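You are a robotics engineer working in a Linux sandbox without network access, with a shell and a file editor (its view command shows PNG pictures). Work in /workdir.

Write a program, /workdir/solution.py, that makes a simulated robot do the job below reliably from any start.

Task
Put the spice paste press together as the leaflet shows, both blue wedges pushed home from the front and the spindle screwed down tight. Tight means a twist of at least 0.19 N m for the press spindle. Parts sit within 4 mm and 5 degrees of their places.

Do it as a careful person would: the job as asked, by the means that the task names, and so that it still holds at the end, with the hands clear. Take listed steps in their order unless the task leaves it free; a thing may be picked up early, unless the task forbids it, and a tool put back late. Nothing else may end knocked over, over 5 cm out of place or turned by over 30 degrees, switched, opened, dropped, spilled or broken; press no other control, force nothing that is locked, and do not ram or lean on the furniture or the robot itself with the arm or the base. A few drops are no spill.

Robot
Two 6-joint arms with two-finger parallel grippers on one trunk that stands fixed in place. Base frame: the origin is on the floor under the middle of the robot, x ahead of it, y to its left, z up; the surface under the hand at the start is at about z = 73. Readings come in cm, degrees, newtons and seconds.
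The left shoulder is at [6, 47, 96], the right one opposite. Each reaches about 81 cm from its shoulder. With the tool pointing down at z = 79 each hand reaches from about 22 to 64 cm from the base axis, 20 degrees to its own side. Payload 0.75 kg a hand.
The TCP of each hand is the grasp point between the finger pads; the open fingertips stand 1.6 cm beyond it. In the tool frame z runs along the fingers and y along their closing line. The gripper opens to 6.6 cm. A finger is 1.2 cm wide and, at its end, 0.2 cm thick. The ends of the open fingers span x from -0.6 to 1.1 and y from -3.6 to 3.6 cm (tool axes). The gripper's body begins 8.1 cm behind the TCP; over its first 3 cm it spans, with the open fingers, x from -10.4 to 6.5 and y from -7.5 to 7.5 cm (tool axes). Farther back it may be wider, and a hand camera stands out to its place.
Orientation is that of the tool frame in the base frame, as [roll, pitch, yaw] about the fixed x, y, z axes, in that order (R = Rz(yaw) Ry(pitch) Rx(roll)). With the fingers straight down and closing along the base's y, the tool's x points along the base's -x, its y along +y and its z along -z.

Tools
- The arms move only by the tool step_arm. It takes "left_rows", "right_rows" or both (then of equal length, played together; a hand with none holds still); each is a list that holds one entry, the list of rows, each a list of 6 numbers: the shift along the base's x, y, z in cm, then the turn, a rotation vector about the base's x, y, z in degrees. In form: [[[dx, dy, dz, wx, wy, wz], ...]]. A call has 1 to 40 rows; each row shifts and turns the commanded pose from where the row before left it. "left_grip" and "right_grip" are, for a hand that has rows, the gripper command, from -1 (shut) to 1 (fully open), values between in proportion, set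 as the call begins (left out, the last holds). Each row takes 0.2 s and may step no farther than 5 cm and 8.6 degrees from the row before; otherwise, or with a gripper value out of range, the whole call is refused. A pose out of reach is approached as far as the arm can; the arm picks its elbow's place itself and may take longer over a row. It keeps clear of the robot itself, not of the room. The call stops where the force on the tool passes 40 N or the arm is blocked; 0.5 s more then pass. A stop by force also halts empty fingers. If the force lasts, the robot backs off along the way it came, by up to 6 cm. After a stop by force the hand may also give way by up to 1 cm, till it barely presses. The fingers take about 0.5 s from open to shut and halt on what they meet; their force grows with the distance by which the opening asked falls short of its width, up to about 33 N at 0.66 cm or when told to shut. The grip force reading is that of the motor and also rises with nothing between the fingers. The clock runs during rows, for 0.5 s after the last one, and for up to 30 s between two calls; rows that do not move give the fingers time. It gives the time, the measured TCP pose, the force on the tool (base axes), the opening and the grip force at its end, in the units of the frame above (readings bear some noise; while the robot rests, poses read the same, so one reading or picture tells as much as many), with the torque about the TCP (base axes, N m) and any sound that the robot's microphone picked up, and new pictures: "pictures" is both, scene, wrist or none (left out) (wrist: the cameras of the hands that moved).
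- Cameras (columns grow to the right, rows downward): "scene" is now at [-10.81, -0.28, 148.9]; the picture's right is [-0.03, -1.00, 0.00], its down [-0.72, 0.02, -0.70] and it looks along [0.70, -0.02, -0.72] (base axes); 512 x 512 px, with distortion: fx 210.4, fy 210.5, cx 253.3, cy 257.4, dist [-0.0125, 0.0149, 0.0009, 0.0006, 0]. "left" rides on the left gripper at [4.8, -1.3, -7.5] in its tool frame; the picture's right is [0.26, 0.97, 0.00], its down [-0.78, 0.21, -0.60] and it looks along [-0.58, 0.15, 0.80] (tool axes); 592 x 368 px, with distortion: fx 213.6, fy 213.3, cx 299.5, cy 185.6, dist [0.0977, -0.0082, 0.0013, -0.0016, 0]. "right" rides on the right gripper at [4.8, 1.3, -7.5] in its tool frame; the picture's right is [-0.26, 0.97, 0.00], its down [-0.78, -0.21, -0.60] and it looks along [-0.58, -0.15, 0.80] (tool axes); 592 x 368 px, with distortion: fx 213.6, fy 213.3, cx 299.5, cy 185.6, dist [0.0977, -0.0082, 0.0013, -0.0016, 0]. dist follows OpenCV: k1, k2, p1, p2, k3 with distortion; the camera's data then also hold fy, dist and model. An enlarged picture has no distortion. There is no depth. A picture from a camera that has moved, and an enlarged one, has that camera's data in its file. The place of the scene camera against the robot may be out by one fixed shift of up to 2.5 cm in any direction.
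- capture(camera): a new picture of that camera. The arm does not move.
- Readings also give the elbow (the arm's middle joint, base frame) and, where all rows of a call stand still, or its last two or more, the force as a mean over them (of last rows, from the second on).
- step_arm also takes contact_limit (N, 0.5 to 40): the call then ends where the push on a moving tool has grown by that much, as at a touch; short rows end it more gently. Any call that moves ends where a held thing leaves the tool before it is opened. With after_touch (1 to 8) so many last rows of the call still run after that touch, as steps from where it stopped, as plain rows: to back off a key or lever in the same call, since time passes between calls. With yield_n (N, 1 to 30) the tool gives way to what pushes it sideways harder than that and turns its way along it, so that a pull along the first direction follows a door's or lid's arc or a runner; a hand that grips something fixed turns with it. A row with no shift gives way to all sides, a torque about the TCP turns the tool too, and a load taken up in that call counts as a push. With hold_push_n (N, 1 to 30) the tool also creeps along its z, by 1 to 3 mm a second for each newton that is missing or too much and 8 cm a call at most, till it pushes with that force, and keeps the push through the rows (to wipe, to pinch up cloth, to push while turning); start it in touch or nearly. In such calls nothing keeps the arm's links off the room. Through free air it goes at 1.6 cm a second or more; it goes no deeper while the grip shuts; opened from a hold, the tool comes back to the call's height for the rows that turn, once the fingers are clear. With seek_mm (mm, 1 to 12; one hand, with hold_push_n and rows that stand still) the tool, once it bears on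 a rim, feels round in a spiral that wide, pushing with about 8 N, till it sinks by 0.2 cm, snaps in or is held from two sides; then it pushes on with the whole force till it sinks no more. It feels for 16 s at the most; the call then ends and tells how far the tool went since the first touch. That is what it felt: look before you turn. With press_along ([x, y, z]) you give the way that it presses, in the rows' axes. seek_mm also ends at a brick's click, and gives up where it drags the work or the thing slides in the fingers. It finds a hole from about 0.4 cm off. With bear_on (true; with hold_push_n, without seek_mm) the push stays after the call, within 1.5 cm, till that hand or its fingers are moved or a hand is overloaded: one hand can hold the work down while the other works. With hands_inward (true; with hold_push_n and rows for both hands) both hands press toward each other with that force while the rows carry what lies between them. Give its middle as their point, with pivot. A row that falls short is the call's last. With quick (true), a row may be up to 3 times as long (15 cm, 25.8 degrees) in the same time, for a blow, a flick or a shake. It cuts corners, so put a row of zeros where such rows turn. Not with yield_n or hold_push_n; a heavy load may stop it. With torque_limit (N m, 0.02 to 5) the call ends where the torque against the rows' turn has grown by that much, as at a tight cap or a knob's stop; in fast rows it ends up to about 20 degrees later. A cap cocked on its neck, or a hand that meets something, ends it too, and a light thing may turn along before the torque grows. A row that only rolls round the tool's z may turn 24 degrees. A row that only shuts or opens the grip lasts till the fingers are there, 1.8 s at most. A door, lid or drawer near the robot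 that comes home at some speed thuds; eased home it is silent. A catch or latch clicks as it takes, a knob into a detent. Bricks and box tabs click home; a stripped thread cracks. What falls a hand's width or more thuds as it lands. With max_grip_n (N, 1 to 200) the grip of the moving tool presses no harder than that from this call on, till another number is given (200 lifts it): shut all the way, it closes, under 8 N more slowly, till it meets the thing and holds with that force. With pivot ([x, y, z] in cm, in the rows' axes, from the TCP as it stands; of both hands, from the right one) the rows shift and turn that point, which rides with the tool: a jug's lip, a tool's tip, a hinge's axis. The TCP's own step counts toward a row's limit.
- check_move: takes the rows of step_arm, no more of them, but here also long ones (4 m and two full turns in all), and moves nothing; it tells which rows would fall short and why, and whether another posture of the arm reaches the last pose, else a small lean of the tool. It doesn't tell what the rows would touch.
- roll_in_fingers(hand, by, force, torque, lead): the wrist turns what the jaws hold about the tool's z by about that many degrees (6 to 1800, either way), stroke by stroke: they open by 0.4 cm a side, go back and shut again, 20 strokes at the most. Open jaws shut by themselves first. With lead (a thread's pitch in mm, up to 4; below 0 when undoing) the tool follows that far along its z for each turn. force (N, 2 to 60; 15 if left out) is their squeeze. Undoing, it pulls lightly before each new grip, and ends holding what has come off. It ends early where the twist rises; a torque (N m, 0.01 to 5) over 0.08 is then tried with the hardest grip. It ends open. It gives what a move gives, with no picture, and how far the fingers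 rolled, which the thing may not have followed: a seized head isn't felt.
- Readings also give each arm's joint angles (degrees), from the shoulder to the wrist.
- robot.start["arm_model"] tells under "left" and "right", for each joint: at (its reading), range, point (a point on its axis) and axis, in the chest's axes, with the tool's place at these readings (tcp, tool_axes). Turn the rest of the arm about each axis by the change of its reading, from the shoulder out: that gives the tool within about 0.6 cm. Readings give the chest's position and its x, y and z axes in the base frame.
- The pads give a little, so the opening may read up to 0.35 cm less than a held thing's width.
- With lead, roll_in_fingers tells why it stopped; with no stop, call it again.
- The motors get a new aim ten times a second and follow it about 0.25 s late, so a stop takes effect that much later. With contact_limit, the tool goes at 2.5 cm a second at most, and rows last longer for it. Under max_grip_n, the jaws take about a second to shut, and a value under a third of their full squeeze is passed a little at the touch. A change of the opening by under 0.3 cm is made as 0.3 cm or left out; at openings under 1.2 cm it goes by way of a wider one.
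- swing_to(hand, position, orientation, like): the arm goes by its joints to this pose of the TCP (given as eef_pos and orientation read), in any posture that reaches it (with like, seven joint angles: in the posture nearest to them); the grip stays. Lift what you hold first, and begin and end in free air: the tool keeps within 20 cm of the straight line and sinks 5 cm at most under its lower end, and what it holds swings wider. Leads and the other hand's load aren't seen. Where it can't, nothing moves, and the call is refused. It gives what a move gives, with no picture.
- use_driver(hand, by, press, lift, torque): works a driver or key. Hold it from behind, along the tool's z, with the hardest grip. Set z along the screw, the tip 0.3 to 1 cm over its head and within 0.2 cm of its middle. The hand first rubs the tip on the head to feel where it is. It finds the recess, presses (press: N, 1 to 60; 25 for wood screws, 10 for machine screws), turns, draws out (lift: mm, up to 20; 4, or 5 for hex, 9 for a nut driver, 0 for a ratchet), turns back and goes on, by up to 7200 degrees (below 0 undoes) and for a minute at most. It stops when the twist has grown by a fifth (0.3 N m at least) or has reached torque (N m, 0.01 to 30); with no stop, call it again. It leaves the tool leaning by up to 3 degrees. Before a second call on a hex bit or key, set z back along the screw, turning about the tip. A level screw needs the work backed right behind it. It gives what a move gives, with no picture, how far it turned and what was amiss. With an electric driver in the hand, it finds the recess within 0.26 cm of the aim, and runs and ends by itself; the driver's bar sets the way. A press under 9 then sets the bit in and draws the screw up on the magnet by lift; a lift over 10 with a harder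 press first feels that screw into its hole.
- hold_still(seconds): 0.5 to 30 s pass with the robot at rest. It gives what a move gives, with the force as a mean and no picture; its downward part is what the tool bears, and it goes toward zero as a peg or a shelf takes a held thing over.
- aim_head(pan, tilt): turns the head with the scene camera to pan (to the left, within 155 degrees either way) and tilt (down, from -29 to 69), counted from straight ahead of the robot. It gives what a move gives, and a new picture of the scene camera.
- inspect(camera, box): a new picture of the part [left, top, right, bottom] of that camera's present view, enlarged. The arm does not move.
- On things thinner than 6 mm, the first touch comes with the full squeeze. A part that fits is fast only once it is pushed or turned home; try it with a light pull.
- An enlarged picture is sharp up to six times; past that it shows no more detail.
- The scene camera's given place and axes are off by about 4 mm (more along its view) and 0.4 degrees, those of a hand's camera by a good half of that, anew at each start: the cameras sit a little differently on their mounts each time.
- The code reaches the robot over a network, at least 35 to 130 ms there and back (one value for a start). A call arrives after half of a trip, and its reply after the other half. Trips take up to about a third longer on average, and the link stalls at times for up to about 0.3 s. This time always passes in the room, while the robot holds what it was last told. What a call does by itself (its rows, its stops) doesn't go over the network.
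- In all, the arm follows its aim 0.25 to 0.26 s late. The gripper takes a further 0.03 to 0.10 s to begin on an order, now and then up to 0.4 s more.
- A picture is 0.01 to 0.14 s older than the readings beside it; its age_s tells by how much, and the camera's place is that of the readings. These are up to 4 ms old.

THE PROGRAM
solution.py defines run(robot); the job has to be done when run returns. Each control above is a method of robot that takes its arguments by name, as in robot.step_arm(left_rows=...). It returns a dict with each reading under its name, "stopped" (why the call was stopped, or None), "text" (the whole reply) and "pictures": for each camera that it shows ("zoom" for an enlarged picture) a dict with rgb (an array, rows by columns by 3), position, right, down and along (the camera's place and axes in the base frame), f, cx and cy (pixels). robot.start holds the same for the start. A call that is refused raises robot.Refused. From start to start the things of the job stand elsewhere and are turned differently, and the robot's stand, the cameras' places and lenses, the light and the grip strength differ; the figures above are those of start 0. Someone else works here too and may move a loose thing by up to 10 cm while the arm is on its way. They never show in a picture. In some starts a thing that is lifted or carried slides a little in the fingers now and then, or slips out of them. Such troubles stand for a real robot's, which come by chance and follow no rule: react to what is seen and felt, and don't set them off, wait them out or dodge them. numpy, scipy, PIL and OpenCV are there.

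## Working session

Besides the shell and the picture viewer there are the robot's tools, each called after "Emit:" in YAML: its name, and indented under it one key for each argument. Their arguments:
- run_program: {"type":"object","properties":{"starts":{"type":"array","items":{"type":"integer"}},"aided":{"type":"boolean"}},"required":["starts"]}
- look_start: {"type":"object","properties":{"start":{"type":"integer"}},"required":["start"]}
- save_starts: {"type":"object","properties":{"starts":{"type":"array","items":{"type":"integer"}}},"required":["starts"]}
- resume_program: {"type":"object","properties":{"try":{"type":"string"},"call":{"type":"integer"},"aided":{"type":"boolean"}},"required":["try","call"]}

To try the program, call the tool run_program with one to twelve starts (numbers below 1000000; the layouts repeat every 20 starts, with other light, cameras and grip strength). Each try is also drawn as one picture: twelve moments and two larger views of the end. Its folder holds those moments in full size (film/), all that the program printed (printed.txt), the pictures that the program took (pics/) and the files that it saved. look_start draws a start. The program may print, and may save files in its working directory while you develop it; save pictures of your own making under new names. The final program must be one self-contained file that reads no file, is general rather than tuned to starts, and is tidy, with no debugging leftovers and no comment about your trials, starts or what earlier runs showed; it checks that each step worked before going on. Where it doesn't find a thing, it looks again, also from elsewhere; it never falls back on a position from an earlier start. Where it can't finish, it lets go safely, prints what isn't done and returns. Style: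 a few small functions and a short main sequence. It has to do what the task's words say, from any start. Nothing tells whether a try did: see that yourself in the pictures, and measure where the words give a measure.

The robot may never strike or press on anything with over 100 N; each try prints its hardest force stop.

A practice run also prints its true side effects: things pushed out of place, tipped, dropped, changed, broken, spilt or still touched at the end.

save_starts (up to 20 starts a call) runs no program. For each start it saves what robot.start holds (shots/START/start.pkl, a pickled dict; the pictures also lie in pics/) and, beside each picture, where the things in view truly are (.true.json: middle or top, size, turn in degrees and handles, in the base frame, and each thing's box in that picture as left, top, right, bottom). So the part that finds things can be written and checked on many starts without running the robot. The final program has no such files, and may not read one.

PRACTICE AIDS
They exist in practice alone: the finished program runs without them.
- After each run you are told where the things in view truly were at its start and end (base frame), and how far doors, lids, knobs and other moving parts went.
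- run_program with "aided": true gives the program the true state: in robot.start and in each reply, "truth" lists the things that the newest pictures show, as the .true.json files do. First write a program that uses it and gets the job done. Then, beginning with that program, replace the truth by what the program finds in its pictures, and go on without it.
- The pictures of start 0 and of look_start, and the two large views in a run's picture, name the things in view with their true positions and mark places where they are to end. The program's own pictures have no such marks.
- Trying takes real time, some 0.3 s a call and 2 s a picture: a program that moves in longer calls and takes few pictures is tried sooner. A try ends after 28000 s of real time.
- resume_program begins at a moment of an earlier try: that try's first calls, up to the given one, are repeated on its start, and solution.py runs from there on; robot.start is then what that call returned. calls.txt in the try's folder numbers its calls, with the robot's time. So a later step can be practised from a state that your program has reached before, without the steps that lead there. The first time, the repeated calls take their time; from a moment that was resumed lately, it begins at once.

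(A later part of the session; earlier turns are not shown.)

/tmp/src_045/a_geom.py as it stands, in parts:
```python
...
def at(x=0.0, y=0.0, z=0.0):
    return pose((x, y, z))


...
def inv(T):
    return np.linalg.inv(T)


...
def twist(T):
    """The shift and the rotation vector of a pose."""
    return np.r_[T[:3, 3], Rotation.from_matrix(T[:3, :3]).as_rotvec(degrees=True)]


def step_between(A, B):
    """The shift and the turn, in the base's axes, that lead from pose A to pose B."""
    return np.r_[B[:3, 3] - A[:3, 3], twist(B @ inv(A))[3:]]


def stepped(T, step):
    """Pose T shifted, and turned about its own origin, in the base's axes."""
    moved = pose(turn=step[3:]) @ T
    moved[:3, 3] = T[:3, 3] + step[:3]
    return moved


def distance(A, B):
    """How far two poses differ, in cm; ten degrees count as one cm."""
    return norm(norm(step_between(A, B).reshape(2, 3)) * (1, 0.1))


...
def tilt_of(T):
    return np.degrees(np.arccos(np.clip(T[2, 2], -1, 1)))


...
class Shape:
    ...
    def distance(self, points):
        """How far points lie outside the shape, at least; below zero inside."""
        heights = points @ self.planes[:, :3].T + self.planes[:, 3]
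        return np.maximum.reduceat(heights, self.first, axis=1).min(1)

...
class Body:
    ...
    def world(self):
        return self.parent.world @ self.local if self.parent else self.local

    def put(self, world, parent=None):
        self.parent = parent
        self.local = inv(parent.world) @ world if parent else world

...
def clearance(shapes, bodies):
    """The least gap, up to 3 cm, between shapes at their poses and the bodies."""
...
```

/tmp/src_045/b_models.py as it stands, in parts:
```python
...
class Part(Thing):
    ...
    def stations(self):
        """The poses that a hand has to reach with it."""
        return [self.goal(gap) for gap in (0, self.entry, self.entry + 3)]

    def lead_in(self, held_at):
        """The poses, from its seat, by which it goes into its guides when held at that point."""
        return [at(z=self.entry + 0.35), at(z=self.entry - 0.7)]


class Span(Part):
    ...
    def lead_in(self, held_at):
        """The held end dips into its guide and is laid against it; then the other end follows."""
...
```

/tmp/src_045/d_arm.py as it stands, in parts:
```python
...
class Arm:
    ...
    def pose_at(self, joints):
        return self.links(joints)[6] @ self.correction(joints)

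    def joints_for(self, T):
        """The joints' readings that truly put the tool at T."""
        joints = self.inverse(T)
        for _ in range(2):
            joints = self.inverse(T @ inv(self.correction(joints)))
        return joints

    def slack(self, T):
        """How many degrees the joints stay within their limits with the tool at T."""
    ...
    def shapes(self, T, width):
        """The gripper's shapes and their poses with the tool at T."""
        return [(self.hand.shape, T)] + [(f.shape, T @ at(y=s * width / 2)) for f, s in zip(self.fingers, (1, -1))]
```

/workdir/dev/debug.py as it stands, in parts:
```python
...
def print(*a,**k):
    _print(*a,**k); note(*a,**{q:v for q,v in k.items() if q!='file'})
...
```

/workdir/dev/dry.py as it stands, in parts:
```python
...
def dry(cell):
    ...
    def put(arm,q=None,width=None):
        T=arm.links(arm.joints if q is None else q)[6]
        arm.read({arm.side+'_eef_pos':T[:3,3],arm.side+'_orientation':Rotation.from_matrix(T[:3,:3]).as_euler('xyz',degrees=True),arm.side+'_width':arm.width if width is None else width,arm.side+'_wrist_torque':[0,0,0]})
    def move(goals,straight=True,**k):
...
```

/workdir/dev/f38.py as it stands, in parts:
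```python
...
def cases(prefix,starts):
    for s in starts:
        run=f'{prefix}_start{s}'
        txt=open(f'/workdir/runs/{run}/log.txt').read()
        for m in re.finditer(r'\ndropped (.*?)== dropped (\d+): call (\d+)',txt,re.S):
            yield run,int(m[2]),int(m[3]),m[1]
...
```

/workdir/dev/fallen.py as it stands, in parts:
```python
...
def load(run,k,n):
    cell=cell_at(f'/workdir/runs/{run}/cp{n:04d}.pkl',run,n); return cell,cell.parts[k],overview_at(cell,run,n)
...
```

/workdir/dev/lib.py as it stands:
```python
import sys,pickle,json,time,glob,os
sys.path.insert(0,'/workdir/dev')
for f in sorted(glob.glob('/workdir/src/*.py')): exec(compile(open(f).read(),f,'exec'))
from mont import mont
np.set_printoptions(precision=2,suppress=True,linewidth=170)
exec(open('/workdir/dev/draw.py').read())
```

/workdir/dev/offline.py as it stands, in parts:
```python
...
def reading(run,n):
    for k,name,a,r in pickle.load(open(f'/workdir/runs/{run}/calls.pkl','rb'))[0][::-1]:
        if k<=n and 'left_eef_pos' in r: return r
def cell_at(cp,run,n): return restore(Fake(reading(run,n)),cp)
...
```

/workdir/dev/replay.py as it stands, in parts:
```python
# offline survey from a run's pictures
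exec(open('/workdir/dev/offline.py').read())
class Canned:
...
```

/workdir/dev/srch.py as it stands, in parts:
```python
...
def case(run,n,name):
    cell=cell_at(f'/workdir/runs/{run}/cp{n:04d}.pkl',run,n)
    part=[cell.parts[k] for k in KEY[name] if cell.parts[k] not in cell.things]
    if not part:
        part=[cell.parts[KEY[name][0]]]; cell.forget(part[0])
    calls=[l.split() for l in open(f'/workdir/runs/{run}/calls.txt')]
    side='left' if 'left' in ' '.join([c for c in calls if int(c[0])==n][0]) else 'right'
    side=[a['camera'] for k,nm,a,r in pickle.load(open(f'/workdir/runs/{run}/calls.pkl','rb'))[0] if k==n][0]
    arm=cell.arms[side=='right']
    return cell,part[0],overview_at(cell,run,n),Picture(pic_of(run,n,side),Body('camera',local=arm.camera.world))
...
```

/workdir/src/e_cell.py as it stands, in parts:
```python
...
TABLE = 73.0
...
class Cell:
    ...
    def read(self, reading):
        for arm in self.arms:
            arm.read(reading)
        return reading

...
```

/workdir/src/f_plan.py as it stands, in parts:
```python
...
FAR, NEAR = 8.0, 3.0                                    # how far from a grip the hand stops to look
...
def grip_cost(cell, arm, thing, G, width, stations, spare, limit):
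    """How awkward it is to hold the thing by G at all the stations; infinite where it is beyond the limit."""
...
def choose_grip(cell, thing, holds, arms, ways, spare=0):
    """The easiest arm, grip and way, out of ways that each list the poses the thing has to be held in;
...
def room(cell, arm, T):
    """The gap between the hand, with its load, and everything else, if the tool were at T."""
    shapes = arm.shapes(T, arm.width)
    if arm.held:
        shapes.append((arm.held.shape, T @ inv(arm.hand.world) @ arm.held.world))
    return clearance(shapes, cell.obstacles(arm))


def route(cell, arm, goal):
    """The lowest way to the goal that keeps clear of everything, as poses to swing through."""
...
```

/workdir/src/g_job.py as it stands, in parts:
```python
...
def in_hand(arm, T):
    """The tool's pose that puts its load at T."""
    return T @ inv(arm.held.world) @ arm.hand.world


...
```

Emit:
run_program:
  starts: [60,61,62,63,64,65,66,67,68,69]

```text
start 60: the program ran to its end; ended at 1210 s after 854 calls; force stops 0; side effects: none; picture: runs/045_start60/film.png
truly, at the start (base frame, cm): paste press base middle [52.0, 2.0, 80.7], turned -90.0 degrees; mould frame middle [64.2, 37.5, 75.5], turned -90.0 degrees; long divider middle [54.5, 37.5, 75.5], turned -90.0 degrees; short divider middle [48.8, 37.5, 75.5], turned -90.0 degrees; red press block middle [48.4, -17.4, 76.1], turned 2.0 degrees; red press block middle [49.0, -32.2, 76.1], turned 2.0 degrees; black press block middle [48.7, -24.8, 76.1], turned 2.0 degrees; black press block middle [49.3, -39.6, 76.1], turned 2.0 degrees; pressure plate middle [66.0, -27.7, 74.9], turned -88.0 degrees; press beam middle [57.5, -28.1, 74.9], turned -88.0 degrees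; locking wedge middle [51.9, 25.0, 74.7], turned -90.0 degrees; locking wedge middle [51.9, 19.8, 74.7], turned -90.0 degrees; press spindle middle [64.5, 22.0, 77.9], turned -90.0 degrees; parts board middle [57.5, -28.1, 73.4], turned -88.0 degrees; parts board middle [58.0, 31.5, 75.4], turned -90.0 degrees
truly, at the end (base frame, cm): paste press base middle [51.2, 1.9, 80.7], turned -90.0 degrees; mould frame middle [51.1, 1.9, 78.2], turned -90.0 degrees; long divider middle [51.1, 1.9, 78.2], turned -90.0 degrees; short divider middle [51.1, 1.9, 78.2], turned -180.0 degrees; red press block middle [48.9, 5.4, 78.8], turned -90.0 degrees; black press block middle [48.7, -1.7, 78.8], turned 90.0 degrees; pressure plate middle [51.2, 2.0, 82.2], turned 90.0 degrees; press beam middle [51.1, 2.0, 85.3], turned -90.0 degrees; locking wedge middle [51.2, -8.1, 87.1], turned -90.0 degrees; locking wedge middle [51.2, 12.0, 87.1], turned -90.0 degrees; press spindle middle [51.1, 2.0, 86.6], turned -150.0 degrees
truly, parts that move: second towel arm turns from 0 (shut) to 122 (open) degrees: 77 at the start, 77 to 77 on the way, 77 at the end; lowest towel arm turns from 0 (shut) to 122 (open) degrees: 42 at the start, 42 to 42 on the way, 42 at the end
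Looking again: the black block is not where it was
The press is put together.

start 61: the program ran to its end; ended at 1276 s after 886 calls; force stops 0; side effects: none; picture: runs/045_start61/film.png
truly, at the start (base frame, cm): paste press base middle [52.0, -3.0, 80.7], turned -90.0 degrees; mould frame middle [64.2, 32.5, 75.5], turned -90.0 degrees; long divider middle [54.5, 32.5, 75.5], turned -90.0 degrees; short divider middle [48.8, 32.5, 75.5], turned -90.0 degrees; red press block middle [49.8, -24.8, 76.1], turned -4.0 degrees; red press block middle [48.8, -39.6, 76.1], turned -4.0 degrees; black press block middle [49.3, -32.2, 76.1], turned -4.0 degrees; black press block middle [48.4, -47.0, 76.1], turned -4.0 degrees; pressure plate middle [66.2, -37.0, 74.9], turned -94.0 degrees; press beam middle [57.8, -36.5, 74.9], turned -94.0 degrees; locking wedge middle [51.9, 20.0, 74.7], turned -90.0 degrees; locking wedge middle [51.9, 14.8, 74.7], turned -90.0 degrees; press spindle middle [64.5, 17.0, 77.9], turned -90.0 degrees; parts board middle [57.8, -36.5, 73.4], turned -94.0 degrees; parts board middle [58.0, 26.5, 75.4], turned -90.0 degrees
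truly, at the end (base frame, cm): paste press base middle [51.1, -3.0, 80.7], turned -89.0 degrees; mould frame middle [51.1, -2.9, 78.2], turned -89.0 degrees; short divider middle [51.1, -2.9, 78.2], turned -179.0 degrees; red press block middle [48.8, 0.6, 78.8], turned -89.0 degrees; red press block middle [53.4, 0.7, 78.8], turned 91.0 degrees; black press block middle [48.9, -6.4, 78.8], turned -89.0 degrees; black press block middle [53.5, -6.3, 78.8], turned -89.0 degrees; pressure plate middle [51.1, -2.9, 82.2], turned 91.0 degrees; press beam middle [51.0, -2.9, 85.3], turned 91.0 degrees; locking wedge middle [51.4, -12.9, 87.1], turned -89.0 degrees; locking wedge middle [51.0, 6.9, 87.1], turned -89.0 degrees; press spindle middle [51.0, -2.9, 86.6], turned -149.0 degrees
truly, parts that move: second towel arm turns from 0 (shut) to 122 (open) degrees: 77 at the start, 77 to 77 on the way, 77 at the end; lowest towel arm turns from 0 (shut) to 122 (open) degrees: 42 at the start, 42 to 42 on the way, 42 at the end
The press is put together.

start 62: the program ran to its end; ended at 1196 s after 845 calls; force stops 0; side effects: none; picture: runs/045_start62/film.png
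truly, at the start (base frame, cm): paste press base middle [52.0, 2.0, 80.7], turned -90.0 degrees; mould frame middle [64.2, 37.5, 75.5], turned -90.0 degrees; long divider middle [54.5, 37.5, 75.5], turned -90.0 degrees; short divider middle [48.8, 37.5, 75.5], turned -90.0 degrees; red press block middle [48.3, -17.2, 76.1], turned 4.0 degrees; red press block middle [49.2, -32.0, 76.1], turned 4.0 degrees; black press block middle [48.8, -24.6, 76.1], turned 4.0 degrees; black press block middle [49.7, -39.4, 76.1], turned 4.0 degrees; pressure plate middle [66.2, -27.2, 74.9], turned -86.0 degrees; press beam middle [57.7, -27.8, 74.9], turned -86.0 degrees; locking wedge middle [51.9, 25.0, 74.7], turned -90.0 degrees; locking wedge middle [51.9, 19.8, 74.7], turned -90.0 degrees; press spindle middle [64.5, 22.0, 77.9], turned -90.0 degrees; parts board middle [57.7, -27.8, 73.4], turned -86.0 degrees; parts board middle [58.0, 31.5, 75.4], turned -90.0 degrees
truly, at the end (base frame, cm): paste press base middle [51.1, 2.0, 80.7], turned -90.0 degrees; mould frame middle [51.1, 2.0, 78.2], turned -90.0 degrees; short divider middle [51.1, 2.0, 78.2], turned 0.0 degrees; red press block middle [48.9, 5.4, 78.8], turned -90.0 degrees; black press block middle [53.5, -1.5, 78.8], turned -90.0 degrees; black press block middle [48.9, -1.5, 78.8], turned -90.0 degrees; pressure plate middle [51.0, 2.1, 82.2], turned 90.0 degrees; press beam middle [51.1, 2.1, 85.3], turned -90.0 degrees; locking wedge middle [51.2, -7.9, 87.1], turned -90.0 degrees; locking wedge middle [51.1, 12.0, 87.1], turned -90.0 degrees; press spindle middle [51.1, 2.1, 86.6], turned -151.0 degrees
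truly, parts that move: second towel arm turns from 0 (shut) to 122 (open) degrees: 77 at the start, 77 to 77 on the way, 77 at the end; lowest towel arm turns from 0 (shut) to 122 (open) degrees: 42 at the start, 42 to 42 on the way, 42 at the end
The press is put together.

start 63: the program ran to its end; ended at 1267 s after 833 calls; force stops 0; side effects: none; picture: runs/045_start63/film.png
truly, at the start (base frame, cm): paste press base middle [52.0, 7.0, 80.7], turned -90.0 degrees; mould frame middle [64.2, 42.5, 75.5], turned -90.0 degrees; long divider middle [54.5, 42.5, 75.5], turned -90.0 degrees; short divider middle [48.8, 42.5, 75.5], turned -90.0 degrees; red press block middle [50.3, -14.6, 76.1], turned -7.0 degrees; red press block middle [48.4, -29.3, 76.1], turned -7.0 degrees; black press block middle [49.4, -21.9, 76.1], turned -7.0 degrees; black press block middle [47.5, -36.6, 76.1], turned -7.0 degrees; pressure plate middle [65.9, -27.8, 74.9], turned -97.0 degrees; press beam middle [57.5, -26.7, 74.9], turned -97.0 degrees; locking wedge middle [51.9, 30.0, 74.7], turned -90.0 degrees; locking wedge middle [51.9, 24.8, 74.7], turned -90.0 degrees; press spindle middle [64.5, 27.0, 77.9], turned -90.0 degrees; parts board middle [58.0, 36.5, 75.4], turned -90.0 degrees; paste press leaflet middle [82.5, 35.0, 86.3], turned -90.0 degrees
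truly, at the end (base frame, cm): paste press base middle [31.7, 7.2, 80.7], turned -90.0 degrees; mould frame middle [31.7, 7.2, 78.2], turned -90.0 degrees; short divider middle [31.7, 7.2, 78.2], turned 180.0 degrees; red press block middle [34.1, 10.7, 78.8], turned 90.0 degrees; red press block middle [29.5, 10.6, 78.8], turned -90.0 degrees; black press block middle [34.1, 3.7, 78.8], turned -90.0 degrees; black press block middle [29.5, 3.8, 78.8], turned -90.0 degrees; pressure plate middle [31.8, 7.2, 82.2], turned 90.0 degrees; press beam middle [31.7, 7.2, 85.3], turned -90.0 degrees; locking wedge middle [31.9, -2.9, 87.1], turned -90.0 degrees; locking wedge middle [31.8, 17.2, 87.1], turned -90.0 degrees; press spindle middle [31.7, 7.2, 86.6], turned -150.0 degrees
truly, parts that move: second towel arm turns from 0 (shut) to 122 (open) degrees: 77 at the start, 77 to 77 on the way, 77 at the end
Looking again: the wedge is not where it was
The press is not back where it stood: no way was found to hold the base.
The press is put together.

start 64: the program ran to its end; ended at 1330 s after 900 calls; force stops 0; side effects: none; picture: runs/045_start64/film.png
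truly, at the start (base frame, cm): paste press base middle [57.0, 2.0, 80.7], turned -90.0 degrees; mould frame middle [69.2, 37.5, 75.5], turned -90.0 degrees; long divider middle [59.5, 37.5, 75.5], turned -90.0 degrees; short divider middle [53.8, 37.5, 75.5], turned -90.0 degrees; red press block middle [53.8, -17.9, 76.1], turned -2.0 degrees; red press block middle [53.3, -32.7, 76.1], turned -2.0 degrees; black press block middle [53.5, -25.3, 76.1], turned -2.0 degrees; black press block middle [53.0, -40.1, 76.1], turned -2.0 degrees; pressure plate middle [70.6, -29.6, 74.9], turned -92.0 degrees; press beam middle [62.1, -29.3, 74.9], turned -92.0 degrees; locking wedge middle [56.9, 25.0, 74.7], turned -90.0 degrees; locking wedge middle [56.9, 19.8, 74.7], turned -90.0 degrees; press spindle middle [69.5, 22.0, 77.9], turned -90.0 degrees; parts board middle [63.0, 31.5, 75.4], turned -90.0 degrees
truly, at the end (base frame, cm): paste press base middle [56.0, 2.3, 80.7], turned -90.0 degrees; mould frame middle [56.0, 2.3, 78.2], turned -90.0 degrees; long divider middle [55.9, 2.3, 78.2], turned -90.0 degrees; short divider middle [55.9, 2.3, 78.2], turned -1.0 degrees; red press block middle [53.7, 5.9, 78.8], turned -90.0 degrees; black press block middle [53.7, -1.1, 78.8], turned -91.0 degrees; pressure plate middle [56.0, 2.3, 82.2], turned 90.0 degrees; press beam middle [56.0, 2.3, 85.3], turned -90.0 degrees; locking wedge middle [56.1, -7.8, 87.1], turned -90.0 degrees; locking wedge middle [56.1, 12.2, 87.1], turned -90.0 degrees; press spindle middle [56.0, 2.3, 86.6], turned -91.0 degrees
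truly, parts that move: second towel arm turns from 0 (shut) to 122 (open) degrees: 77 at the start, 77 to 77 on the way, 77 at the end; lowest towel arm turns from 0 (shut) to 122 (open) degrees: 42 at the start, 42 to 42 on the way, 42 at the end
Looking again: stopped in row 9 (right hand): the held thing left the tool
Looking again: stopped in row 1 (right hand): the held thing left the tool
The press is put together.

start 65: the program ran to its end; ended at 1175 s after 847 calls; force stops 0; side effects: none; picture: runs/045_start65/film.png
truly, at the start (base frame, cm): paste press base middle [52.0, 2.0, 80.7], turned -90.0 degrees; mould frame middle [64.2, 37.5, 75.5], turned -90.0 degrees; long divider middle [54.5, 37.5, 75.5], turned -90.0 degrees; short divider middle [48.8, 37.5, 75.5], turned -90.0 degrees; red press block middle [48.5, -17.0, 76.1], turned -1.0 degrees; red press block middle [48.3, -31.8, 76.1], turned -1.0 degrees; black press block middle [48.4, -24.4, 76.1], turned -1.0 degrees; black press block middle [48.2, -39.2, 76.1], turned -1.0 degrees; pressure plate middle [65.5, -28.4, 74.9], turned -91.0 degrees; press beam middle [57.0, -28.2, 74.9], turned -91.0 degrees; locking wedge middle [51.9, 25.0, 74.7], turned -90.0 degrees; locking wedge middle [51.9, 19.8, 74.7], turned -90.0 degrees; press spindle middle [64.5, 22.0, 77.9], turned -90.0 degrees; parts board middle [58.0, 31.5, 75.4], turned -90.0 degrees
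truly, at the end (base frame, cm): paste press base middle [31.3, 2.4, 80.7], turned -91.0 degrees; mould frame middle [31.3, 2.4, 78.2], turned -91.0 degrees; short divider middle [31.3, 2.4, 78.2], turned 179.0 degrees; red press block middle [29.1, 6.0, 78.8], turned -91.0 degrees; black press block middle [28.9, -0.9, 78.8], turned 89.0 degrees; pressure plate middle [31.4, 2.5, 82.2], turned 89.0 degrees; press beam middle [31.4, 2.4, 85.3], turned -91.0 degrees; locking wedge middle [31.3, -7.7, 87.1], turned -91.0 degrees; locking wedge middle [31.6, 12.3, 87.1], turned -90.0 degrees; press spindle middle [31.4, 2.4, 86.6], turned 89.0 degrees
truly, parts that move: second towel arm turns from 0 (shut) to 122 (open) degrees: 77 at the start, 77 to 77 on the way, 77 at the end
The press is not back where it stood: no way was found to hold the base.
The press is put together.

start 66: the program ran to its end; ended at 1671 s after 1170 calls; force stops 0; side effects: none; picture: runs/045_start66/film.png
truly, at the start (base frame, cm): paste press base middle [52.0, 2.0, 80.7], turned -90.0 degrees; mould frame middle [64.7, 40.3, 75.5], turned -90.0 degrees; long divider middle [55.0, 40.2, 75.5], turned -90.0 degrees; short divider middle [49.3, 40.2, 75.5], turned -90.0 degrees; red press block middle [49.3, -16.4, 76.1], turned 0.0 degrees; red press block middle [49.3, -31.2, 76.1], turned 0.0 degrees; black press block middle [49.3, -23.8, 76.1], turned 0.0 degrees; black press block middle [49.3, -38.6, 76.1], turned 0.0 degrees; pressure plate middle [66.5, -27.5, 74.9], turned -90.0 degrees; press beam middle [58.0, -27.5, 74.9], turned -90.0 degrees; locking wedge middle [52.5, 27.7, 74.7], turned -90.0 degrees; locking wedge middle [52.5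, 22.5, 74.7], turned -90.0 degrees; press spindle middle [65.1, 24.8, 77.9], turned -90.0 degrees; parts board middle [58.6, 34.3, 75.4], turned -90.0 degrees; parts board middle [58.0, -27.5, 73.4], turned -90.0 degrees
truly, at the end (base frame, cm): paste press base middle [51.3, 2.1, 80.7], turned -89.0 degrees; mould frame middle [51.3, 2.0, 78.2], turned -89.0 degrees; short divider middle [51.3, 2.1, 78.2], turned -179.0 degrees; red press block middle [53.5, 5.6, 78.8], turned 91.0 degrees; red press block middle [49.0, 5.5, 78.8], turned -89.0 degrees; black press block middle [49.2, -1.5, 78.8], turned 91.0 degrees; pressure plate middle [51.2, 2.1, 82.2], turned 91.0 degrees; press beam middle [51.3, 2.1, 85.3], turned -90.0 degrees; locking wedge middle [51.6, -7.9, 87.1], turned -90.0 degrees; locking wedge middle [51.3, 12.0, 87.1], turned -89.0 degrees; press spindle middle [51.3, 2.1, 86.6], turned -150.0 degrees
truly, parts that move: second towel arm turns from 0 (shut) to 122 (open) degrees: 77 at the start, 77 to 77 on the way, 77 at the end; lowest towel arm turns from 0 (shut) to 122 (open) degrees: 42 at the start, 42 to 42 on the way, 42 at the end
Looking again: the pressure plate did not go in
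Looking again: stopped in row 30 (right hand): the held thing left the tool
Looking again: the pressure plate did not go in
Looking again: the wedge is not home
Looking again: the wedge is not home
Looking again: the wedge is not home
The press is put together.

start 67: the program ran to its end; ended at 1410 s after 904 calls; force stops 0; side effects: none; picture: runs/045_start67/film.png
truly, at the start (base frame, cm): paste press base middle [57.0, -3.0, 80.7], turned -90.0 degrees; mould frame middle [69.2, 32.5, 75.5], turned -90.0 degrees; long divider middle [59.5, 32.5, 75.5], turned -90.0 degrees; short divider middle [53.8, 32.5, 75.5], turned -90.0 degrees; red press block middle [54.4, -22.9, 76.1], turned -3.0 degrees; red press block middle [53.5, -37.7, 76.1], turned -3.0 degrees; black press block middle [54.0, -30.3, 76.1], turned -3.0 degrees; black press block middle [53.1, -45.1, 76.1], turned -3.0 degrees; pressure plate middle [70.9, -35.0, 74.9], turned -93.0 degrees; press beam middle [62.4, -34.5, 74.9], turned -93.0 degrees; locking wedge middle [56.9, 20.0, 74.7], turned -90.0 degrees; locking wedge middle [56.9, 14.8, 74.7], turned -90.0 degrees; press spindle middle [69.5, 17.0, 77.9], turned -90.0 degrees
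truly, at the end (base frame, cm): paste press base middle [55.2, -3.2, 80.7], turned -90.0 degrees; mould frame middle [55.2, -3.1, 78.2], turned -91.0 degrees; long divider middle [55.3, -3.1, 78.2], turned 89.0 degrees; short divider middle [55.2, -3.1, 78.2], turned 179.0 degrees; red press block middle [53.1, 0.4, 78.8], turned -91.0 degrees; black press block middle [52.9, -6.6, 78.8], turned -91.0 degrees; pressure plate middle [55.1, -3.1, 82.2], turned 89.0 degrees; press beam middle [55.3, -3.2, 85.3], turned 90.0 degrees; locking wedge middle [55.2, -13.2, 87.1], turned -90.0 degrees; locking wedge middle [55.4, 6.8, 87.1], turned -90.0 degrees; press spindle middle [55.3, -3.2, 86.6], turned -150.0 degrees
truly, parts that move: second towel arm turns from 0 (shut) to 122 (open) degrees: 77 at the start, 77 to 77 on the way, 77 at the end; lowest towel arm turns from 0 (shut) to 122 (open) degrees: 42 at the start, 42 to 42 on the way, 42 at the end
The press is put together.

start 68: the program ran to its end; ended at 1375 s after 925 calls; force stops 0; side effects: none; picture: runs/045_start68/film.png
truly, at the start (base frame, cm): paste press base middle [57.0, 2.0, 80.7], turned -90.0 degrees; mould frame middle [69.2, 37.5, 75.5], turned -90.0 degrees; long divider middle [59.5, 37.5, 75.5], turned -90.0 degrees; short divider middle [53.8, 37.5, 75.5], turned -90.0 degrees; red press block middle [54.3, -19.2, 76.1], turned -5.0 degrees; red press block middle [53.0, -33.9, 76.1], turned -5.0 degrees; black press block middle [53.7, -26.6, 76.1], turned -5.0 degrees; black press block middle [52.4, -41.3, 76.1], turned -5.0 degrees; pressure plate middle [70.5, -31.8, 74.9], turned -95.0 degrees; press beam middle [62.0, -31.0, 74.9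], turned -95.0 degrees; locking wedge middle [56.9, 25.0, 74.7], turned -90.0 degrees; locking wedge middle [56.9, 19.8, 74.7], turned -90.0 degrees; press spindle middle [69.5, 22.0, 77.9], turned -90.0 degrees; parts board middle [62.0, -31.0, 73.4], turned -95.0 degrees
truly, at the end (base frame, cm): paste press base middle [56.2, 2.2, 80.7], turned -89.0 degrees; mould frame middle [56.3, 2.2, 78.2], turned -89.0 degrees; short divider middle [56.3, 2.2, 78.2], turned 1.0 degrees; red press block middle [54.1, 5.7, 78.8], turned -89.0 degrees; black press block middle [54.2, -1.1, 78.8], turned 91.0 degrees; pressure plate middle [56.2, 2.1, 82.2], turned 91.0 degrees; press beam middle [56.2, 2.3, 85.3], turned -89.0 degrees; locking wedge middle [56.5, -7.7, 87.1], turned -89.0 degrees; locking wedge middle [56.2, 12.3, 87.1], turned -89.0 degrees; press spindle middle [56.2, 2.3, 86.6], turned -149.0 degrees
truly, parts that move: second towel arm turns from 0 (shut) to 122 (open) degrees: 77 at the start, 77 to 77 on the way, 77 at the end; lowest towel arm turns from 0 (shut) to 122 (open) degrees: 42 at the start, 42 to 42 on the way, 42 at the end
Looking again: stopped in row 8 (right hand): the held thing left the tool
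The press is put together.

start 69: the program ran to its end; ended at 1438 s after 933 calls; force stops 0; side effects: none; picture: runs/045_start69/film.png
truly, at the start (base frame, cm): paste press base middle [52.0, 7.0, 80.7], turned -90.0 degrees; mould frame middle [64.2, 42.5, 75.5], turned -90.0 degrees; long divider middle [54.5, 42.5, 75.5], turned -90.0 degrees; short divider middle [48.8, 42.5, 75.5], turned -90.0 degrees; red press block middle [49.4, -13.2, 76.1], turned -2.0 degrees; red press block middle [48.9, -28.0, 76.1], turned -2.0 degrees; black press block middle [49.1, -20.6, 76.1], turned -2.0 degrees; black press block middle [48.7, -35.4, 76.1], turned -2.0 degrees; pressure plate middle [66.2, -24.9, 74.9], turned -92.0 degrees; press beam middle [57.7, -24.6, 74.9], turned -92.0 degrees; locking wedge middle [51.9, 30.0, 74.7], turned -90.0 degrees; locking wedge middle [51.9, 24.8, 74.7], turned -90.0 degrees; press spindle middle [64.5, 27.0, 77.9], turned -90.0 degrees; parts board middle [58.0, 36.5, 75.4], turned -90.0 degrees; parts board middle [57.7, -24.6, 73.4], turned -92.0 degrees; paste press leaflet middle [82.5, 35.0, 86.3], turned -90.0 degrees
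truly, at the end (base frame, cm): paste press base middle [51.1, 7.1, 80.7], turned -90.0 degrees; mould frame middle [51.0, 7.0, 78.2], turned -90.0 degrees; short divider middle [51.0, 7.1, 78.2], turned 0.0 degrees; red press block middle [48.8, 10.6, 78.8], turned -90.0 degrees; black press block middle [48.7, 3.6, 78.8], turned -90.0 degrees; pressure plate middle [51.1, 7.2, 82.2], turned 90.0 degrees; press beam middle [51.1, 7.2, 85.3], turned -90.0 degrees; locking wedge middle [51.2, -2.9, 87.1], turned -90.0 degrees; locking wedge middle [51.2, 17.1, 87.1], turned -90.0 degrees; press spindle middle [51.1, 7.2, 86.6], turned -150.0 degrees
truly, parts that move: second towel arm turns from 0 (shut) to 122 (open) degrees: 77 at the start, 77 to 77 on the way, 77 at the end; lowest towel arm turns from 0 (shut) to 122 (open) degrees: 42 at the start, 42 to 42 on the way, 42 at the end
Looking again: the right camera does not show what it should
Looking again: stopped in row 10 (left hand): the held thing left the tool
The press is put together.
```

```bash
cd /workdir; grep -h "^== screw" runs/039_start4[1-4]/log.txt; cat > /tmp/v.py <<'E'
exec(open('/workdir/dev/offline.py').read())
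run='039_start42'
n=int([l for l in open(f'/workdir/runs/{run}/log.txt') if l.startswith('== screw')][0].split('call')[1].split()[0])
cell=cell_at(f'/workdir/runs/{run}/cp{n:04d}.pkl',run,n)
for a in cell.arms: a.read({a.side+'_eef_pos':[24,44*np.sign(a.shoulder[1]),104],a.side+'_orientation':[180,0,180],a.side+'_width':6.6,a.side+'_wrist_torque':[0,0,0]})
note=lambda *a,**k:None
print(twist(cell.base.world),twist(cell.home))
for x,y in ((34,2.4),(32.5,2.4),(31.3,2.4),(31.7,7.2),(30,2.4),(31.5,-3)):
    cell.base.put(at(x,y,TABLE)); goal=at(52,y,TABLE); out=[]
    for arm in cell.arms:
        for share in (1,0.6,0.4,0.1):
            end=stepped(cell.base.world,share*step_between(cell.base.world,goal))
            holds=[(G,w) for G,w in cell.base.holds if G[1,3]*arm.shoulder[1]>0]
            p=choose_grip(cell,cell.base,holds,[arm],[[cell.base.world,end]])
            if p: out.append((arm.side,share,p[1][:3,3].round(1).tolist(),p[1][:3,2].round(2).tolist(),round(grip_cost(cell,arm,cell.base,p[1],p[2],p[3],0,np.inf),2))); break
        else: out.append((arm.side,None))
    print(x,y,out)
E
python3 /tmp/v.py
```

```text
Traceback (most recent call last):
  File "/tmp/v.py", line 3, in <module>
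    n=int([l for l in open(f'/workdir/runs/{run}/log.txt') if l.startswith('== screw')][0].split('call')[1].split()[0])
          ~~~~~~~~~~~~~~~~~~~~~~~~~~~~~~~~~~~~~~~~~~~~~~~~~~~~~~~~~~~~~~~~~~~~~~~~~~~~~^^^
IndexError: list index out of range
```

```bash
cd /workdir; grep -h "^==" runs/039_start42/log.txt | tail -8; sed -i "s/l.startswith('== screw')/l.startswith('==') and 'tight' in l/" /tmp/v.py; python3 /tmp/v.py; grep -h "base off" runs/039_*/log.txt runs/04[123]_*/log.txt | cut -c1-50 | head -60 | paste - - - 
```

```text
== fit the wedge: call 567 t=1194s
== picked wedge: call 578 t=1212s
== fit the wedge: call 628 t=1307s
== picked spindle: call 640 t=1326s
== fit the spindle: call 672 t=1376s
== press the wedge home again: call 784 t=1831s
== press the wedge home again: call 799 t=1872s
== slide the press back to where it stood: call 830 t=1996s
  base off [-0.38 -0.37  0.    0.    0.    0.11]	  base off [-0.29  0.49 -0.   -0.   -0.   -0.07]	  base off [-1.05  0.13  0.    0.   -0.    0.43]
  base off [ 0.01  0.3   0.   -0.    0.   -0.74]	  base off [-0.39 -0.4  -0.    0.    0.   -0.96]	  base off [-0.7   1.   -0.   -0.    0.    0.27]
  base off [-0.59 -0.11 -0.   -0.   -0.   -1.51]	  base off [-0.45 -0.13  0.    0.   -0.   -0.39]	  base off [-0.95  0.1  -0.    0.   -0.    0.04]
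  base off [-0.75  0.17  0.    0.    0.   -0.01]	  base off [-0.41  0.69 -0.   -0.   -0.    0.99]	  base off [-0.41 -0.44 -0.   -0.    0.    0.58]
  base off [-0.92  0.36 -0.   -0.   -0.   -0.51]	  base off [-0.53  0.25  0.    0.   -0.   -0.14]	  base off [-1.01  0.27 -0.   -0.    0.   -0.59]
  base off [-0.35 -0.19  0.    0.    0.   -0.44]	  base off [-0.94  0.39 -0.   -0.   -0.   -3.04]	  base off [-0.4   0.01  0.    0.    0.   -0.25]
  base off [-0.91  0.24 -0.    0.    0.   -0.73]	  base off [-0.49 -0.06  0.    0.   -0.   -0.54]	  base off [-1.28 -0.64 -0.    0.    0.   -0.13]
  base off [-0.48  0.36 -0.   -0.    0.   -0.01]	  base off [-0.86 -0.24 -0.    0.    0.   -0.2 ]	  base off [-0.79 -0.06 -0.    0.    0.    0.26]
  base off [-0.91  0.4   0.    0.    0.    0.24]	  base off [-0.7   0.07 -0.   -0.    0.    0.48]	  base off [-0.59 -0.08  0.    0.    0.    0.23]
  base off [-0.38  0.47 -0.   -0.   -0.    1.44]	  base off [-0.6  -0.86 -0.   -0.    0.    0.44]	  base off [-0.93  0.15 -0.   -0.   -0.   -0.73]
  base off [-0.37 -0.34  0.    0.    0.    0.1 ]	  base off [ 0.3   0.14  0.    0.    0.   -0.15]	  base off [-0.4  -1.03 -0.    0.    0.   -2.1 ]
  base off [-0.82  0.86 -0.   -0.    0.    0.25]	  base off [-0.74 -0.06 -0.    0.   -0.   -0.27]	  base off [-0.54 -0.13  0.    0.    0.   -0.45]
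  base off [-0.26  0.12  0.    0.    0.   -0.24]	  base off [-0.32  0.62 -0.   -0.   -0.    1.59]	  base off [-0.5  -1.15 -0.    0.    0.   -0.44]
  base off [-1.33  0.3  -0.   -0.   -0.   -0.65]	  base off [-0.61  0.07  0.    0.    0.   -0.09]	  base off [-0.8   0.04 -0.    0.    0.    0.48]
  base off [-0.37 -0.13  0.    0.    0.   -0.05]	  base off [-1.02  0.17 -0.    0.   -0.    1.34]	  base off [-0.37  0.25  0.    0.    0.   -0.18]
  base off [-0.85  0.2  -0.   -0.    0.   -0.11]	  base off [-0.85  0.33  0.    0.    0.   -0.35]	  base off [-0.31 -0.64 -0.    0.   -0.   -2.41]
  base off [-0.57  0.41 -0.   -0.    0.    0.05]	  base off [-1.28 -0.01 -0.    0.   -0.    0.69]	  base off [-1.02  0.26 -0.   -0.    0.   -2.38]
  base off [-0.91  0.06 -0.   -0.    0.   -1.68]	  base off [-0.33  0.08  0.    0.    0.    0.05]	  base off [-0.86 -0.04 -0.    0.   -0.    0.72]
  base off [-0.37 -0.17  0.    0.    0.   -0.13]	  base off [-0.53  0.55 -0.   -0.   -0.    1.56]	  base off [-0.57 -0.7  -0.   -0.    0.    0.77]
  base off [-1.36  0.01 -0.   -0.   -0.    0.38]	  base off [-0.29 -0.19  0.    0.    0.   -0.64]	  base off [-0.73  0.68 -0.   -0.   -0.    0.27]Traceback (most recent call last):
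  File "/tmp/v.py", line 3, in <module>
    n=int([l for l in open(f'/workdir/runs/{run}/log.txt') if l.startswith('==') and 'tight' in l][0].split('call')[1].split()[0])
          ~~~~~~~~~~~~~~~~~~~~~~~~~~~~~~~~~~~~~~~~~~~~~~~~~~~~~~~~~~~~~~~~~~~~~~~~~~~~~~~~~~~~~~~~^^^
IndexError: list index out of range
```

```bash
cd /workdir; sed -i "s/^n=int.*/n=799/" /tmp/v.py; python3 /tmp/v.py; grep -h "truth base" runs/041_start[1346]/log.txt | cut -c1-34 | uniq | paste - - - - - | head -20
```

```text
[33.54  2.43 73.    0.   -0.   -0.6 ] [51.61  1.67 73.    0.   -0.   -0.14]
34 2.4 [('left', 1, [0.0, 9.9, 4.9], [0.0, -0.92, -0.38], np.float64(4.7)), ('right', 1, [0.0, -9.9, 4.9], [0.0, 0.92, -0.38], np.float64(4.75))]
32.5 2.4 [('left', 1, [0.0, 9.9, 4.9], [0.0, -0.92, -0.38], np.float64(4.94)), ('right', 1, [0.0, -9.9, 4.9], [0.0, 0.92, -0.38], np.float64(4.75))]
31.3 2.4 [('left', 1, [0.0, 9.9, 4.9], [0.0, -0.92, -0.38], np.float64(5.13)), ('right', 1, [0.0, -9.9, 4.9], [0.0, 0.92, -0.38], np.float64(4.9))]
31.7 7.2 [('left', None), ('right', 1, [0.0, -9.9, 4.9], [0.0, 0.92, -0.38], np.float64(5.13))]
30 2.4 [('left', None), ('right', 1, [0.0, -9.9, 4.9], [0.0, 0.92, -0.38], np.float64(5.1))]
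31.5 -3 [('left', 1, [0.0, 9.9, 4.9], [0.0, -0.92, -0.38], np.float64(4.78)), ('right', 1, [0.0, -9.9, 4.9], [0.0, 0.92, -0.38], np.float64(5.19))]
   truth base [35.1, 2.2] -2;	   truth base [35.1, 2.2] -2; mouf	   truth base [35.2, 2.2] -2; mouf	   truth base [51.3, -3.1] 0; mouf	   truth base [51.2, -3.1] 0; mouf
   truth base [32.5, 2.1] 1;	   truth base [32.5, 2.1] 1; moufr	   truth base [50.8, 7.3] 0; moufr	   truth base [33.3, 3.2] 0;	   truth base [33.3, 3.2] 0; moufr
   truth base [33.2, 3.3] 0; moufr	   truth base [56.2, 2.0] 1; moufr	   truth base [33.3, 3.4] 0;	   truth base [33.3, 3.4] 0; moufr	   truth base [51.2, 2.2] 0; moufr
```

```bash
cd /workdir; for r in runs/04[123]_*; do echo $(basename $r) $(grep -h -m1 "base off" $r/log.txt | cut -c12-52) $(grep -h "truth base" $r/log.txt | cut -c14-34 | cut -d';' -f1 | uniq | head -3); done; grep -m8 "^grip base\|^slid" runs/043_start13/log.txt | cut -c1-260
```

```text
041_start0 [-0.37 -0.34 0. 0. 0. 0.1 ] [32.0, 2.8] 0
041_start1 [ 0.3 0.14 0. 0. 0. -0.15] [35.1, 2.2] -2 [35.2, 2.2] -2 [51.3, -3.1] 0
041_start2 [-0.54 -0.13 0. 0. 0. -0.45] [34.0, 2.3] 0
041_start3 [-0.26 0.12 0. 0. 0. -0.24] [32.5, 2.1] 1 [50.8, 7.3] 0
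041_start4 [-0.61 0.07 0. 0. 0. -0.09] [33.3, 3.2] 0 [33.2, 3.3] 0 [56.2, 2.0] 1
041_start5 [-0.37 -0.13 0. 0. 0. -0.05] [52.0, 2.0] 0 [33.3, 3.4] 0 [33.3, 3.5] 0
041_start6 [-0.37 0.25 0. 0. 0. -0.18] [33.3, 3.4] 0 [51.2, 2.2] 0
041_start7 [-0.85 0.33 0. 0. 0. -0.35] [32.1, -2.8] 0 [31.8, 2.7] -2 [55.2, -2.8] -2
041_start8 [-0.33 0.08 0. 0. 0. 0.05] [34.0, 3.5] 0 [56.2, 2.0] 1
041_start9 [-0.37 -0.17 0. 0. 0. -0.13] [33.3, 1.7] 2 [33.3, 1.7] 1 [50.7, 7.0] 0
042_start10 [-0.29 -0.19 0. 0. 0. -0.64] [34.1, 2.2] -1
042_start11 [-0.64 0.59 0. 0. 0. 0.27] [34.3, 2.3] 1 [32.8, 1.7] -7
042_start12 [-0.1 0.01 0. 0. 0. -0.08] [34.8, 2.4] 0
042_start13 [-0.27 -0.01 0. 0. 0. -0.25] [33.2, 1.3] 0 [32.8, 1.1] 2
042_start14 [-0.52 -0.25 0. 0. 0. -0.61] [32.6, 3.1] -1
042_start17 [-0.08 -0.11 0. 0. 0. -0.1 ] [34.7, 3.2] 0 [33.6, 2.7] -6
043_start10 [-0.36 -0.18 0. 0. 0. -0.46] [34.0, 2.2] -1
043_start12 [-0.37 -0.21 0. 0. 0. -0.23] [34.6, 2.1] 0 [33.2, 1.5] -8
043_start13 [-0.49 -0.09 0. 0. 0. -0.11] [32.9, 1.3] 0 [31.8, 0.8] -7
043_start14 [-0.56 -0.23 0. 0. -0. -0.79] [32.5, 3.1] -1
043_start15 [-0.43 -0.28 0. 0. 0. -0.21] [33.2, 2.7] 0
043_start16 [ 0.02 0.03 0. 0. 0. -0.3 ] [33.9, 3.2] -1 [32.3, 2.5] -9 [33.1, 2.6] -14
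grip base left at [0.   9.7  6.88] x [ 0.    0.87 -0.5 ] z [ 0.   -0.5  -0.87] q [-33.  52.  62. -32.  53.  74.] [-46.  30. 107. -46.  28.  82.] cost 0.63
grip base right at [ 0.   -9.7   6.88] x [ 0.   -0.87 -0.5 ] z [ 0.    0.5  -0.87] q [ 29.  48.  71.  34.  51. -81.] [ 42.  26. 114.  52.  28. -92.] cost 0.63
slid [(array([-0.52,  0.04, -0.18,  0.6 ,  0.27, -0.69]), 2.59, array([  9.2, -14.5, -15.6])), (array([-0.35, -0.2 ,  0.06, -0.57,  0.19,  0.45]), 2.59, array([ 8.6, 11.3, -9.3]))]
grip base left at [ 0.3  10.    6.88] x [-0.87  0.   -0.5 ] z [ 0.5   0.   -0.87] q [-67.  35.  97.  43.  45. -93.] [-63.  29. 109.  48.  39. -97.] cost 0.60
slid [(array([-0.55, -0.99,  0.53, -0.93,  0.23, -1.05]), 2.22, array([  2.6, -18. , -10.4]))]
slide long divider [51.67 37.25 74.84] [ 0.01 -4.    0.  ] [-14.67  39.69  86.07   4.44  55.82 -14.49]
slide long divider [51.57 36.31 74.17] [-0.  4.  0.] [-15.78  40.7   85.72   4.64  55.37 -15.74]
slide long divider [51.57 37.   74.17] [-0.02 -4.    0.  ] [-14.99  40.41  86.41   4.49  54.77 -14.71]
```

```bash
cd /workdir; cat > /tmp/v2.py <<'E'
exec(open('/tmp/v.py').read().split('for x,y in')[0])
def why(arm,G,width,stations):
    thing=cell.base
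    tools=[T@G for T in stations]+[stations[0]@G@at(z=-FAR)]
    riders=cell.riders(thing); others=[b for b in cell.limits+cell.things if b not in riders]
    return ('lean %.0f'%(180-tilt_of(tools[0])),'slack',[round(arm.slack(T)) for T in tools],[arm.joints_for(T).round().tolist() for T in tools[::2]],'around %.2f'%clearance(arm.shapes(thing.world@G,width+1.2),riders),
      'others',[round(float(clearance(arm.shapes(T,width+1.2),others)),2) for T in tools],'riders %.2f'%(clearance(arm.shapes(thing.world@G,width),[b for b in riders if b is not thing])))
cell.base.put(at(31.7,7.2,TABLE)); arm=cell.arms[0]
for G,w in cell.base.holds:
    if G[1,3]>0 and 45<180-tilt_of(G)<72 and clearance(arm.shapes(cell.base.world@G,w+1.2),cell.riders(cell.base))>0.05:
        print(G[:3,3].round(1),G[:3,2].round(2),G[:3,0].round(1),*why(arm,G,w,[cell.base.world,at(52,7.2,TABLE)]))
E
python3 /tmp/v2.py | cut -c1-250
```

```text
[33.54  2.43 73.    0.   -0.   -0.6 ] [51.61  1.67 73.    0.   -0.   -0.14]
[0.  9.9 4.9] [ 0.   -0.92 -0.38] [ 0.   0.4 -0.9] lean 68 slack [-1, 12, 1] [[-22.0, 40.0, 130.0, -110.0, 65.0, 171.0], [-8.0, 33.0, 137.0, -94.0, 67.0, 169.0]] around 0.06 others [1.73, 0.93, 2.4] riders 0.67
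[0.  9.9 5.6] [ 0.   -0.92 -0.38] [ 0.   0.4 -0.9] lean 68 slack [0, 13, 2] [[-22.0, 39.0, 131.0, -109.0, 65.0, 170.0], [-8.0, 31.0, 137.0, -94.0, 67.0, 168.0]] around 0.47 others [2.4, 1.63, 2.4] riders 0.46
[0.  9.8 5.6] [ 0.   -0.87 -0.5 ] [ 0.   0.5 -0.9] lean 60 slack [5, 16, 10] [[-25.0, 34.0, 131.0, -107.0, 56.0, 165.0], [-11.0, 24.0, 138.0, -92.0, 59.0, 160.0]] around 0.14 others [2.4, 2.81, 2.4] riders 0.14
[ 0.  10.1  5. ] [ 0.   -0.92 -0.38] [ 0.  -0.4  0.9] lean 68 slack [28, 13, 33] [[-22.0, 40.0, 131.0, -110.0, 65.0, -8.0], [-7.0, 32.0, 137.0, -95.0, 67.0, -10.0]] around 0.49 others [-1.97, -1.97, 1.09] riders 0.49
[ 0.  10.2  5. ] [ 0.   -0.87 -0.5 ] [ 0.  -0.5  0.9] lean 60 slack [33, 16, 32] [[-24.0, 35.0, 132.0, -109.0, 56.0, -13.0], [-11.0, 25.0, 138.0, -93.0, 59.0, -18.0]] around 0.15 others [-0.16, -1.36, 2.4] riders 0.15
```

```bash
cd /workdir; python3 -c "
import pickle; s=pickle.load(open('shots/0/start.pkl','rb')); print(s['arm_model']['left']['range'])"; cat > /tmp/v3.py <<'E'
import pickle,sys,numpy as np
for run in sys.argv[1:]:
    calls=pickle.load(open(f'/workdir/runs/{run}/calls.pkl','rb'))[0]; last=None; lk=0
    for i,(k,name,a,r) in enumerate(calls):
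        tr=r.get('truth')
        if not tr: continue
        tr=tr['things'] if isinstance(tr,dict) else tr
        b=[t for t in tr if 'base' in t['name']]
        if not b: continue
        p=np.r_[b[0]['centre'][:2],b[0]['yaw']]
        if last is not None and k>60 and abs(p-last).max()>1.1:
            print(run,'calls',lk,k,last,p)
            for k2,n2,a2,r2 in calls:
                if lk<=k2<=k and n2=='step_arm':
                    s='left' if 'left_rows' in a2 else 'right'
                    print('   ',k2,s,len(a2[s+'_rows'][0]),r2[s+'_eef_pos'],r2[s+'_orientation'],r2[s+'_force'],r2[s+'_width'])
        last,lk=p,k
E
python3 /tmp/v3.py 043_start12 043_start13 042_start17 | head -60
```

```text
[[-175.0, 175.0], [-104.0, 70.0], [0.0, 0.0], [2.0, 178.0], [-175.0, 175.0], [-105.0, 126.0], [-175.0, 175.0]]
043_start12 calls 193 194 [ 34.6   2.1 -90. ] [ 33.2   1.5 -98. ]
    194 right 40 [36.59, -0.51, 92.3] [161.0, -6.9, -166.3] [-10.7, -12.8, -0.5] 0.29
043_start13 calls 271 272 [ 32.9   1.3 -90. ] [ 31.8   0.8 -97. ]
    272 right 40 [34.33, -0.48, 91.98] [162.0, -8.4, -177.2] [-6.3, -8.7, -0.1] 0.32
042_start17 calls 184 185 [ 34.7   3.2 -90. ] [ 33.6   2.7 -96. ]
    185 right 40 [35.67, 1.81, 89.24] [165.1, -6.7, 176.7] [-10.3, -14.2, -0.1] 0.32
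```

```bash
cd /workdir; cat > /tmp/v4.py <<'E'
exec(open('/workdir/dev/offline.py').read())
note=lambda *a,**k:None
for run in ('043_start12','043_start13','042_start17'):
    n=int([l for l in open(f'/workdir/runs/{run}/log.txt') if l.startswith('== picked long')][0].split('call')[1].split()[0])
    cell=cell_at(f'/workdir/runs/{run}/cp{n:04d}.pkl',run,n); arm=cell.arms[1]; part=arm.held
    hover=part.lead_in((inv(part.world) @ arm.hand.world)[:3, 3])[0]
    rises = np.arange(2.0, 13); tight = [rise for rise in rises if room(cell, arm, in_hand(arm, part.goal() @ at(z=rise) @ hover)) < 1.6]
    top = max(tight, default=rises[0] - 1) + 1
    goal=in_hand(arm, part.goal() @ at(z=top) @ hover); t=time.time(); R=route(cell,arm,goal)
    print(run,n,'top',top,'legs',len(R),'%.1fs'%(time.time()-t)); P=arm.hand.world
    for T in R:
        path=np.linspace(arm.joints_for(P),arm.joints_for(T),31)
        print('  ',path[0].round(),path[-1].round(),int(distance(P,T)/2.5)+2,np.array([room(cell,arm,arm.pose_at(q)) for q in path]).round(1)); P=T
E
python3 /tmp/v4.py
```

```text
043_start12 193 top 2.0 legs 2 0.1s
   [  38.   35.   76.   50.   51. -168.] [ 57.  41.  50.   2.  90. 148.] 7 [ 3.   3.   3.   3.   3.   3.   3.   3.   3.   3.   3.   1.2  0.2 -0.5  0.9  2.2  3.   3.   3.   3.   3.   3.   3.   3.   3.   3.   3.   2.7  2.2  2.   2.1]
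   [ 57.  41.  50.   2.  90. 148.] [ 57.  44.  60.   2.  77. 147.] 5 [2.1 2.1 2.1 2.1 2.1 2.  2.  2.  1.9 1.9 1.9 1.9 1.9 1.9 1.8 1.8 1.8 1.8 1.8 1.7 1.6 1.7 1.6 1.7 1.6 1.7 1.7 1.7 1.7 1.7 1.7]
043_start13 271 top 2.0 legs 2 0.1s
   [  39.   32.   83.   52.   45. -168.] [ 59.  35.  61.   2.  82. 152.] 7 [ 3.   3.   3.   3.   3.   3.   3.   3.   3.   3.   3.   1.3  0.3 -0.5  0.9  2.3  3.   3.   3.   3.   3.   3.   3.   3.   3.   3.   3.   2.6  2.2  2.1  2.2]
   [ 59.  35.  61.   2.  82. 152.] [ 59.  40.  69.   2.  69. 152.] 5 [2.2 2.1 2.1 2.1 2.1 2.  2.  1.9 1.9 1.9 1.9 1.9 1.9 1.9 1.8 1.8 1.8 1.8 1.8 1.7 1.6 1.6 1.6 1.6 1.6 1.7 1.6 1.7 1.7 1.7 1.7]
042_start17 184 top 2.0 legs 2 0.1s
   [  42.   35.   78.   48.   44. -166.] [ 60.  44.  53.  -0.  80. 150.] 7 [ 3.   3.   3.   3.   3.   3.   3.   3.   2.7  2.2  2.3  1.  -0.  -0.3  0.6  1.7  2.7  3.   3.   3.   3.   3.   3.   3.   3.   3.   3.   2.3  2.   1.7  1.9]
   [ 60.  44.  53.  -0.  80. 150.] [ 60.  46.  57.  -0.  74. 150.] 3 [1.9 1.9 1.9 1.9 1.9 1.9 1.9 1.8 1.7 1.7 1.7 1.7 1.7 1.7 1.7 1.7 1.7 1.7 1.7 1.7 1.7 1.7 1.7 1.7 1.7 1.7 1.7 1.7 1.7 1.7 1.7]
```

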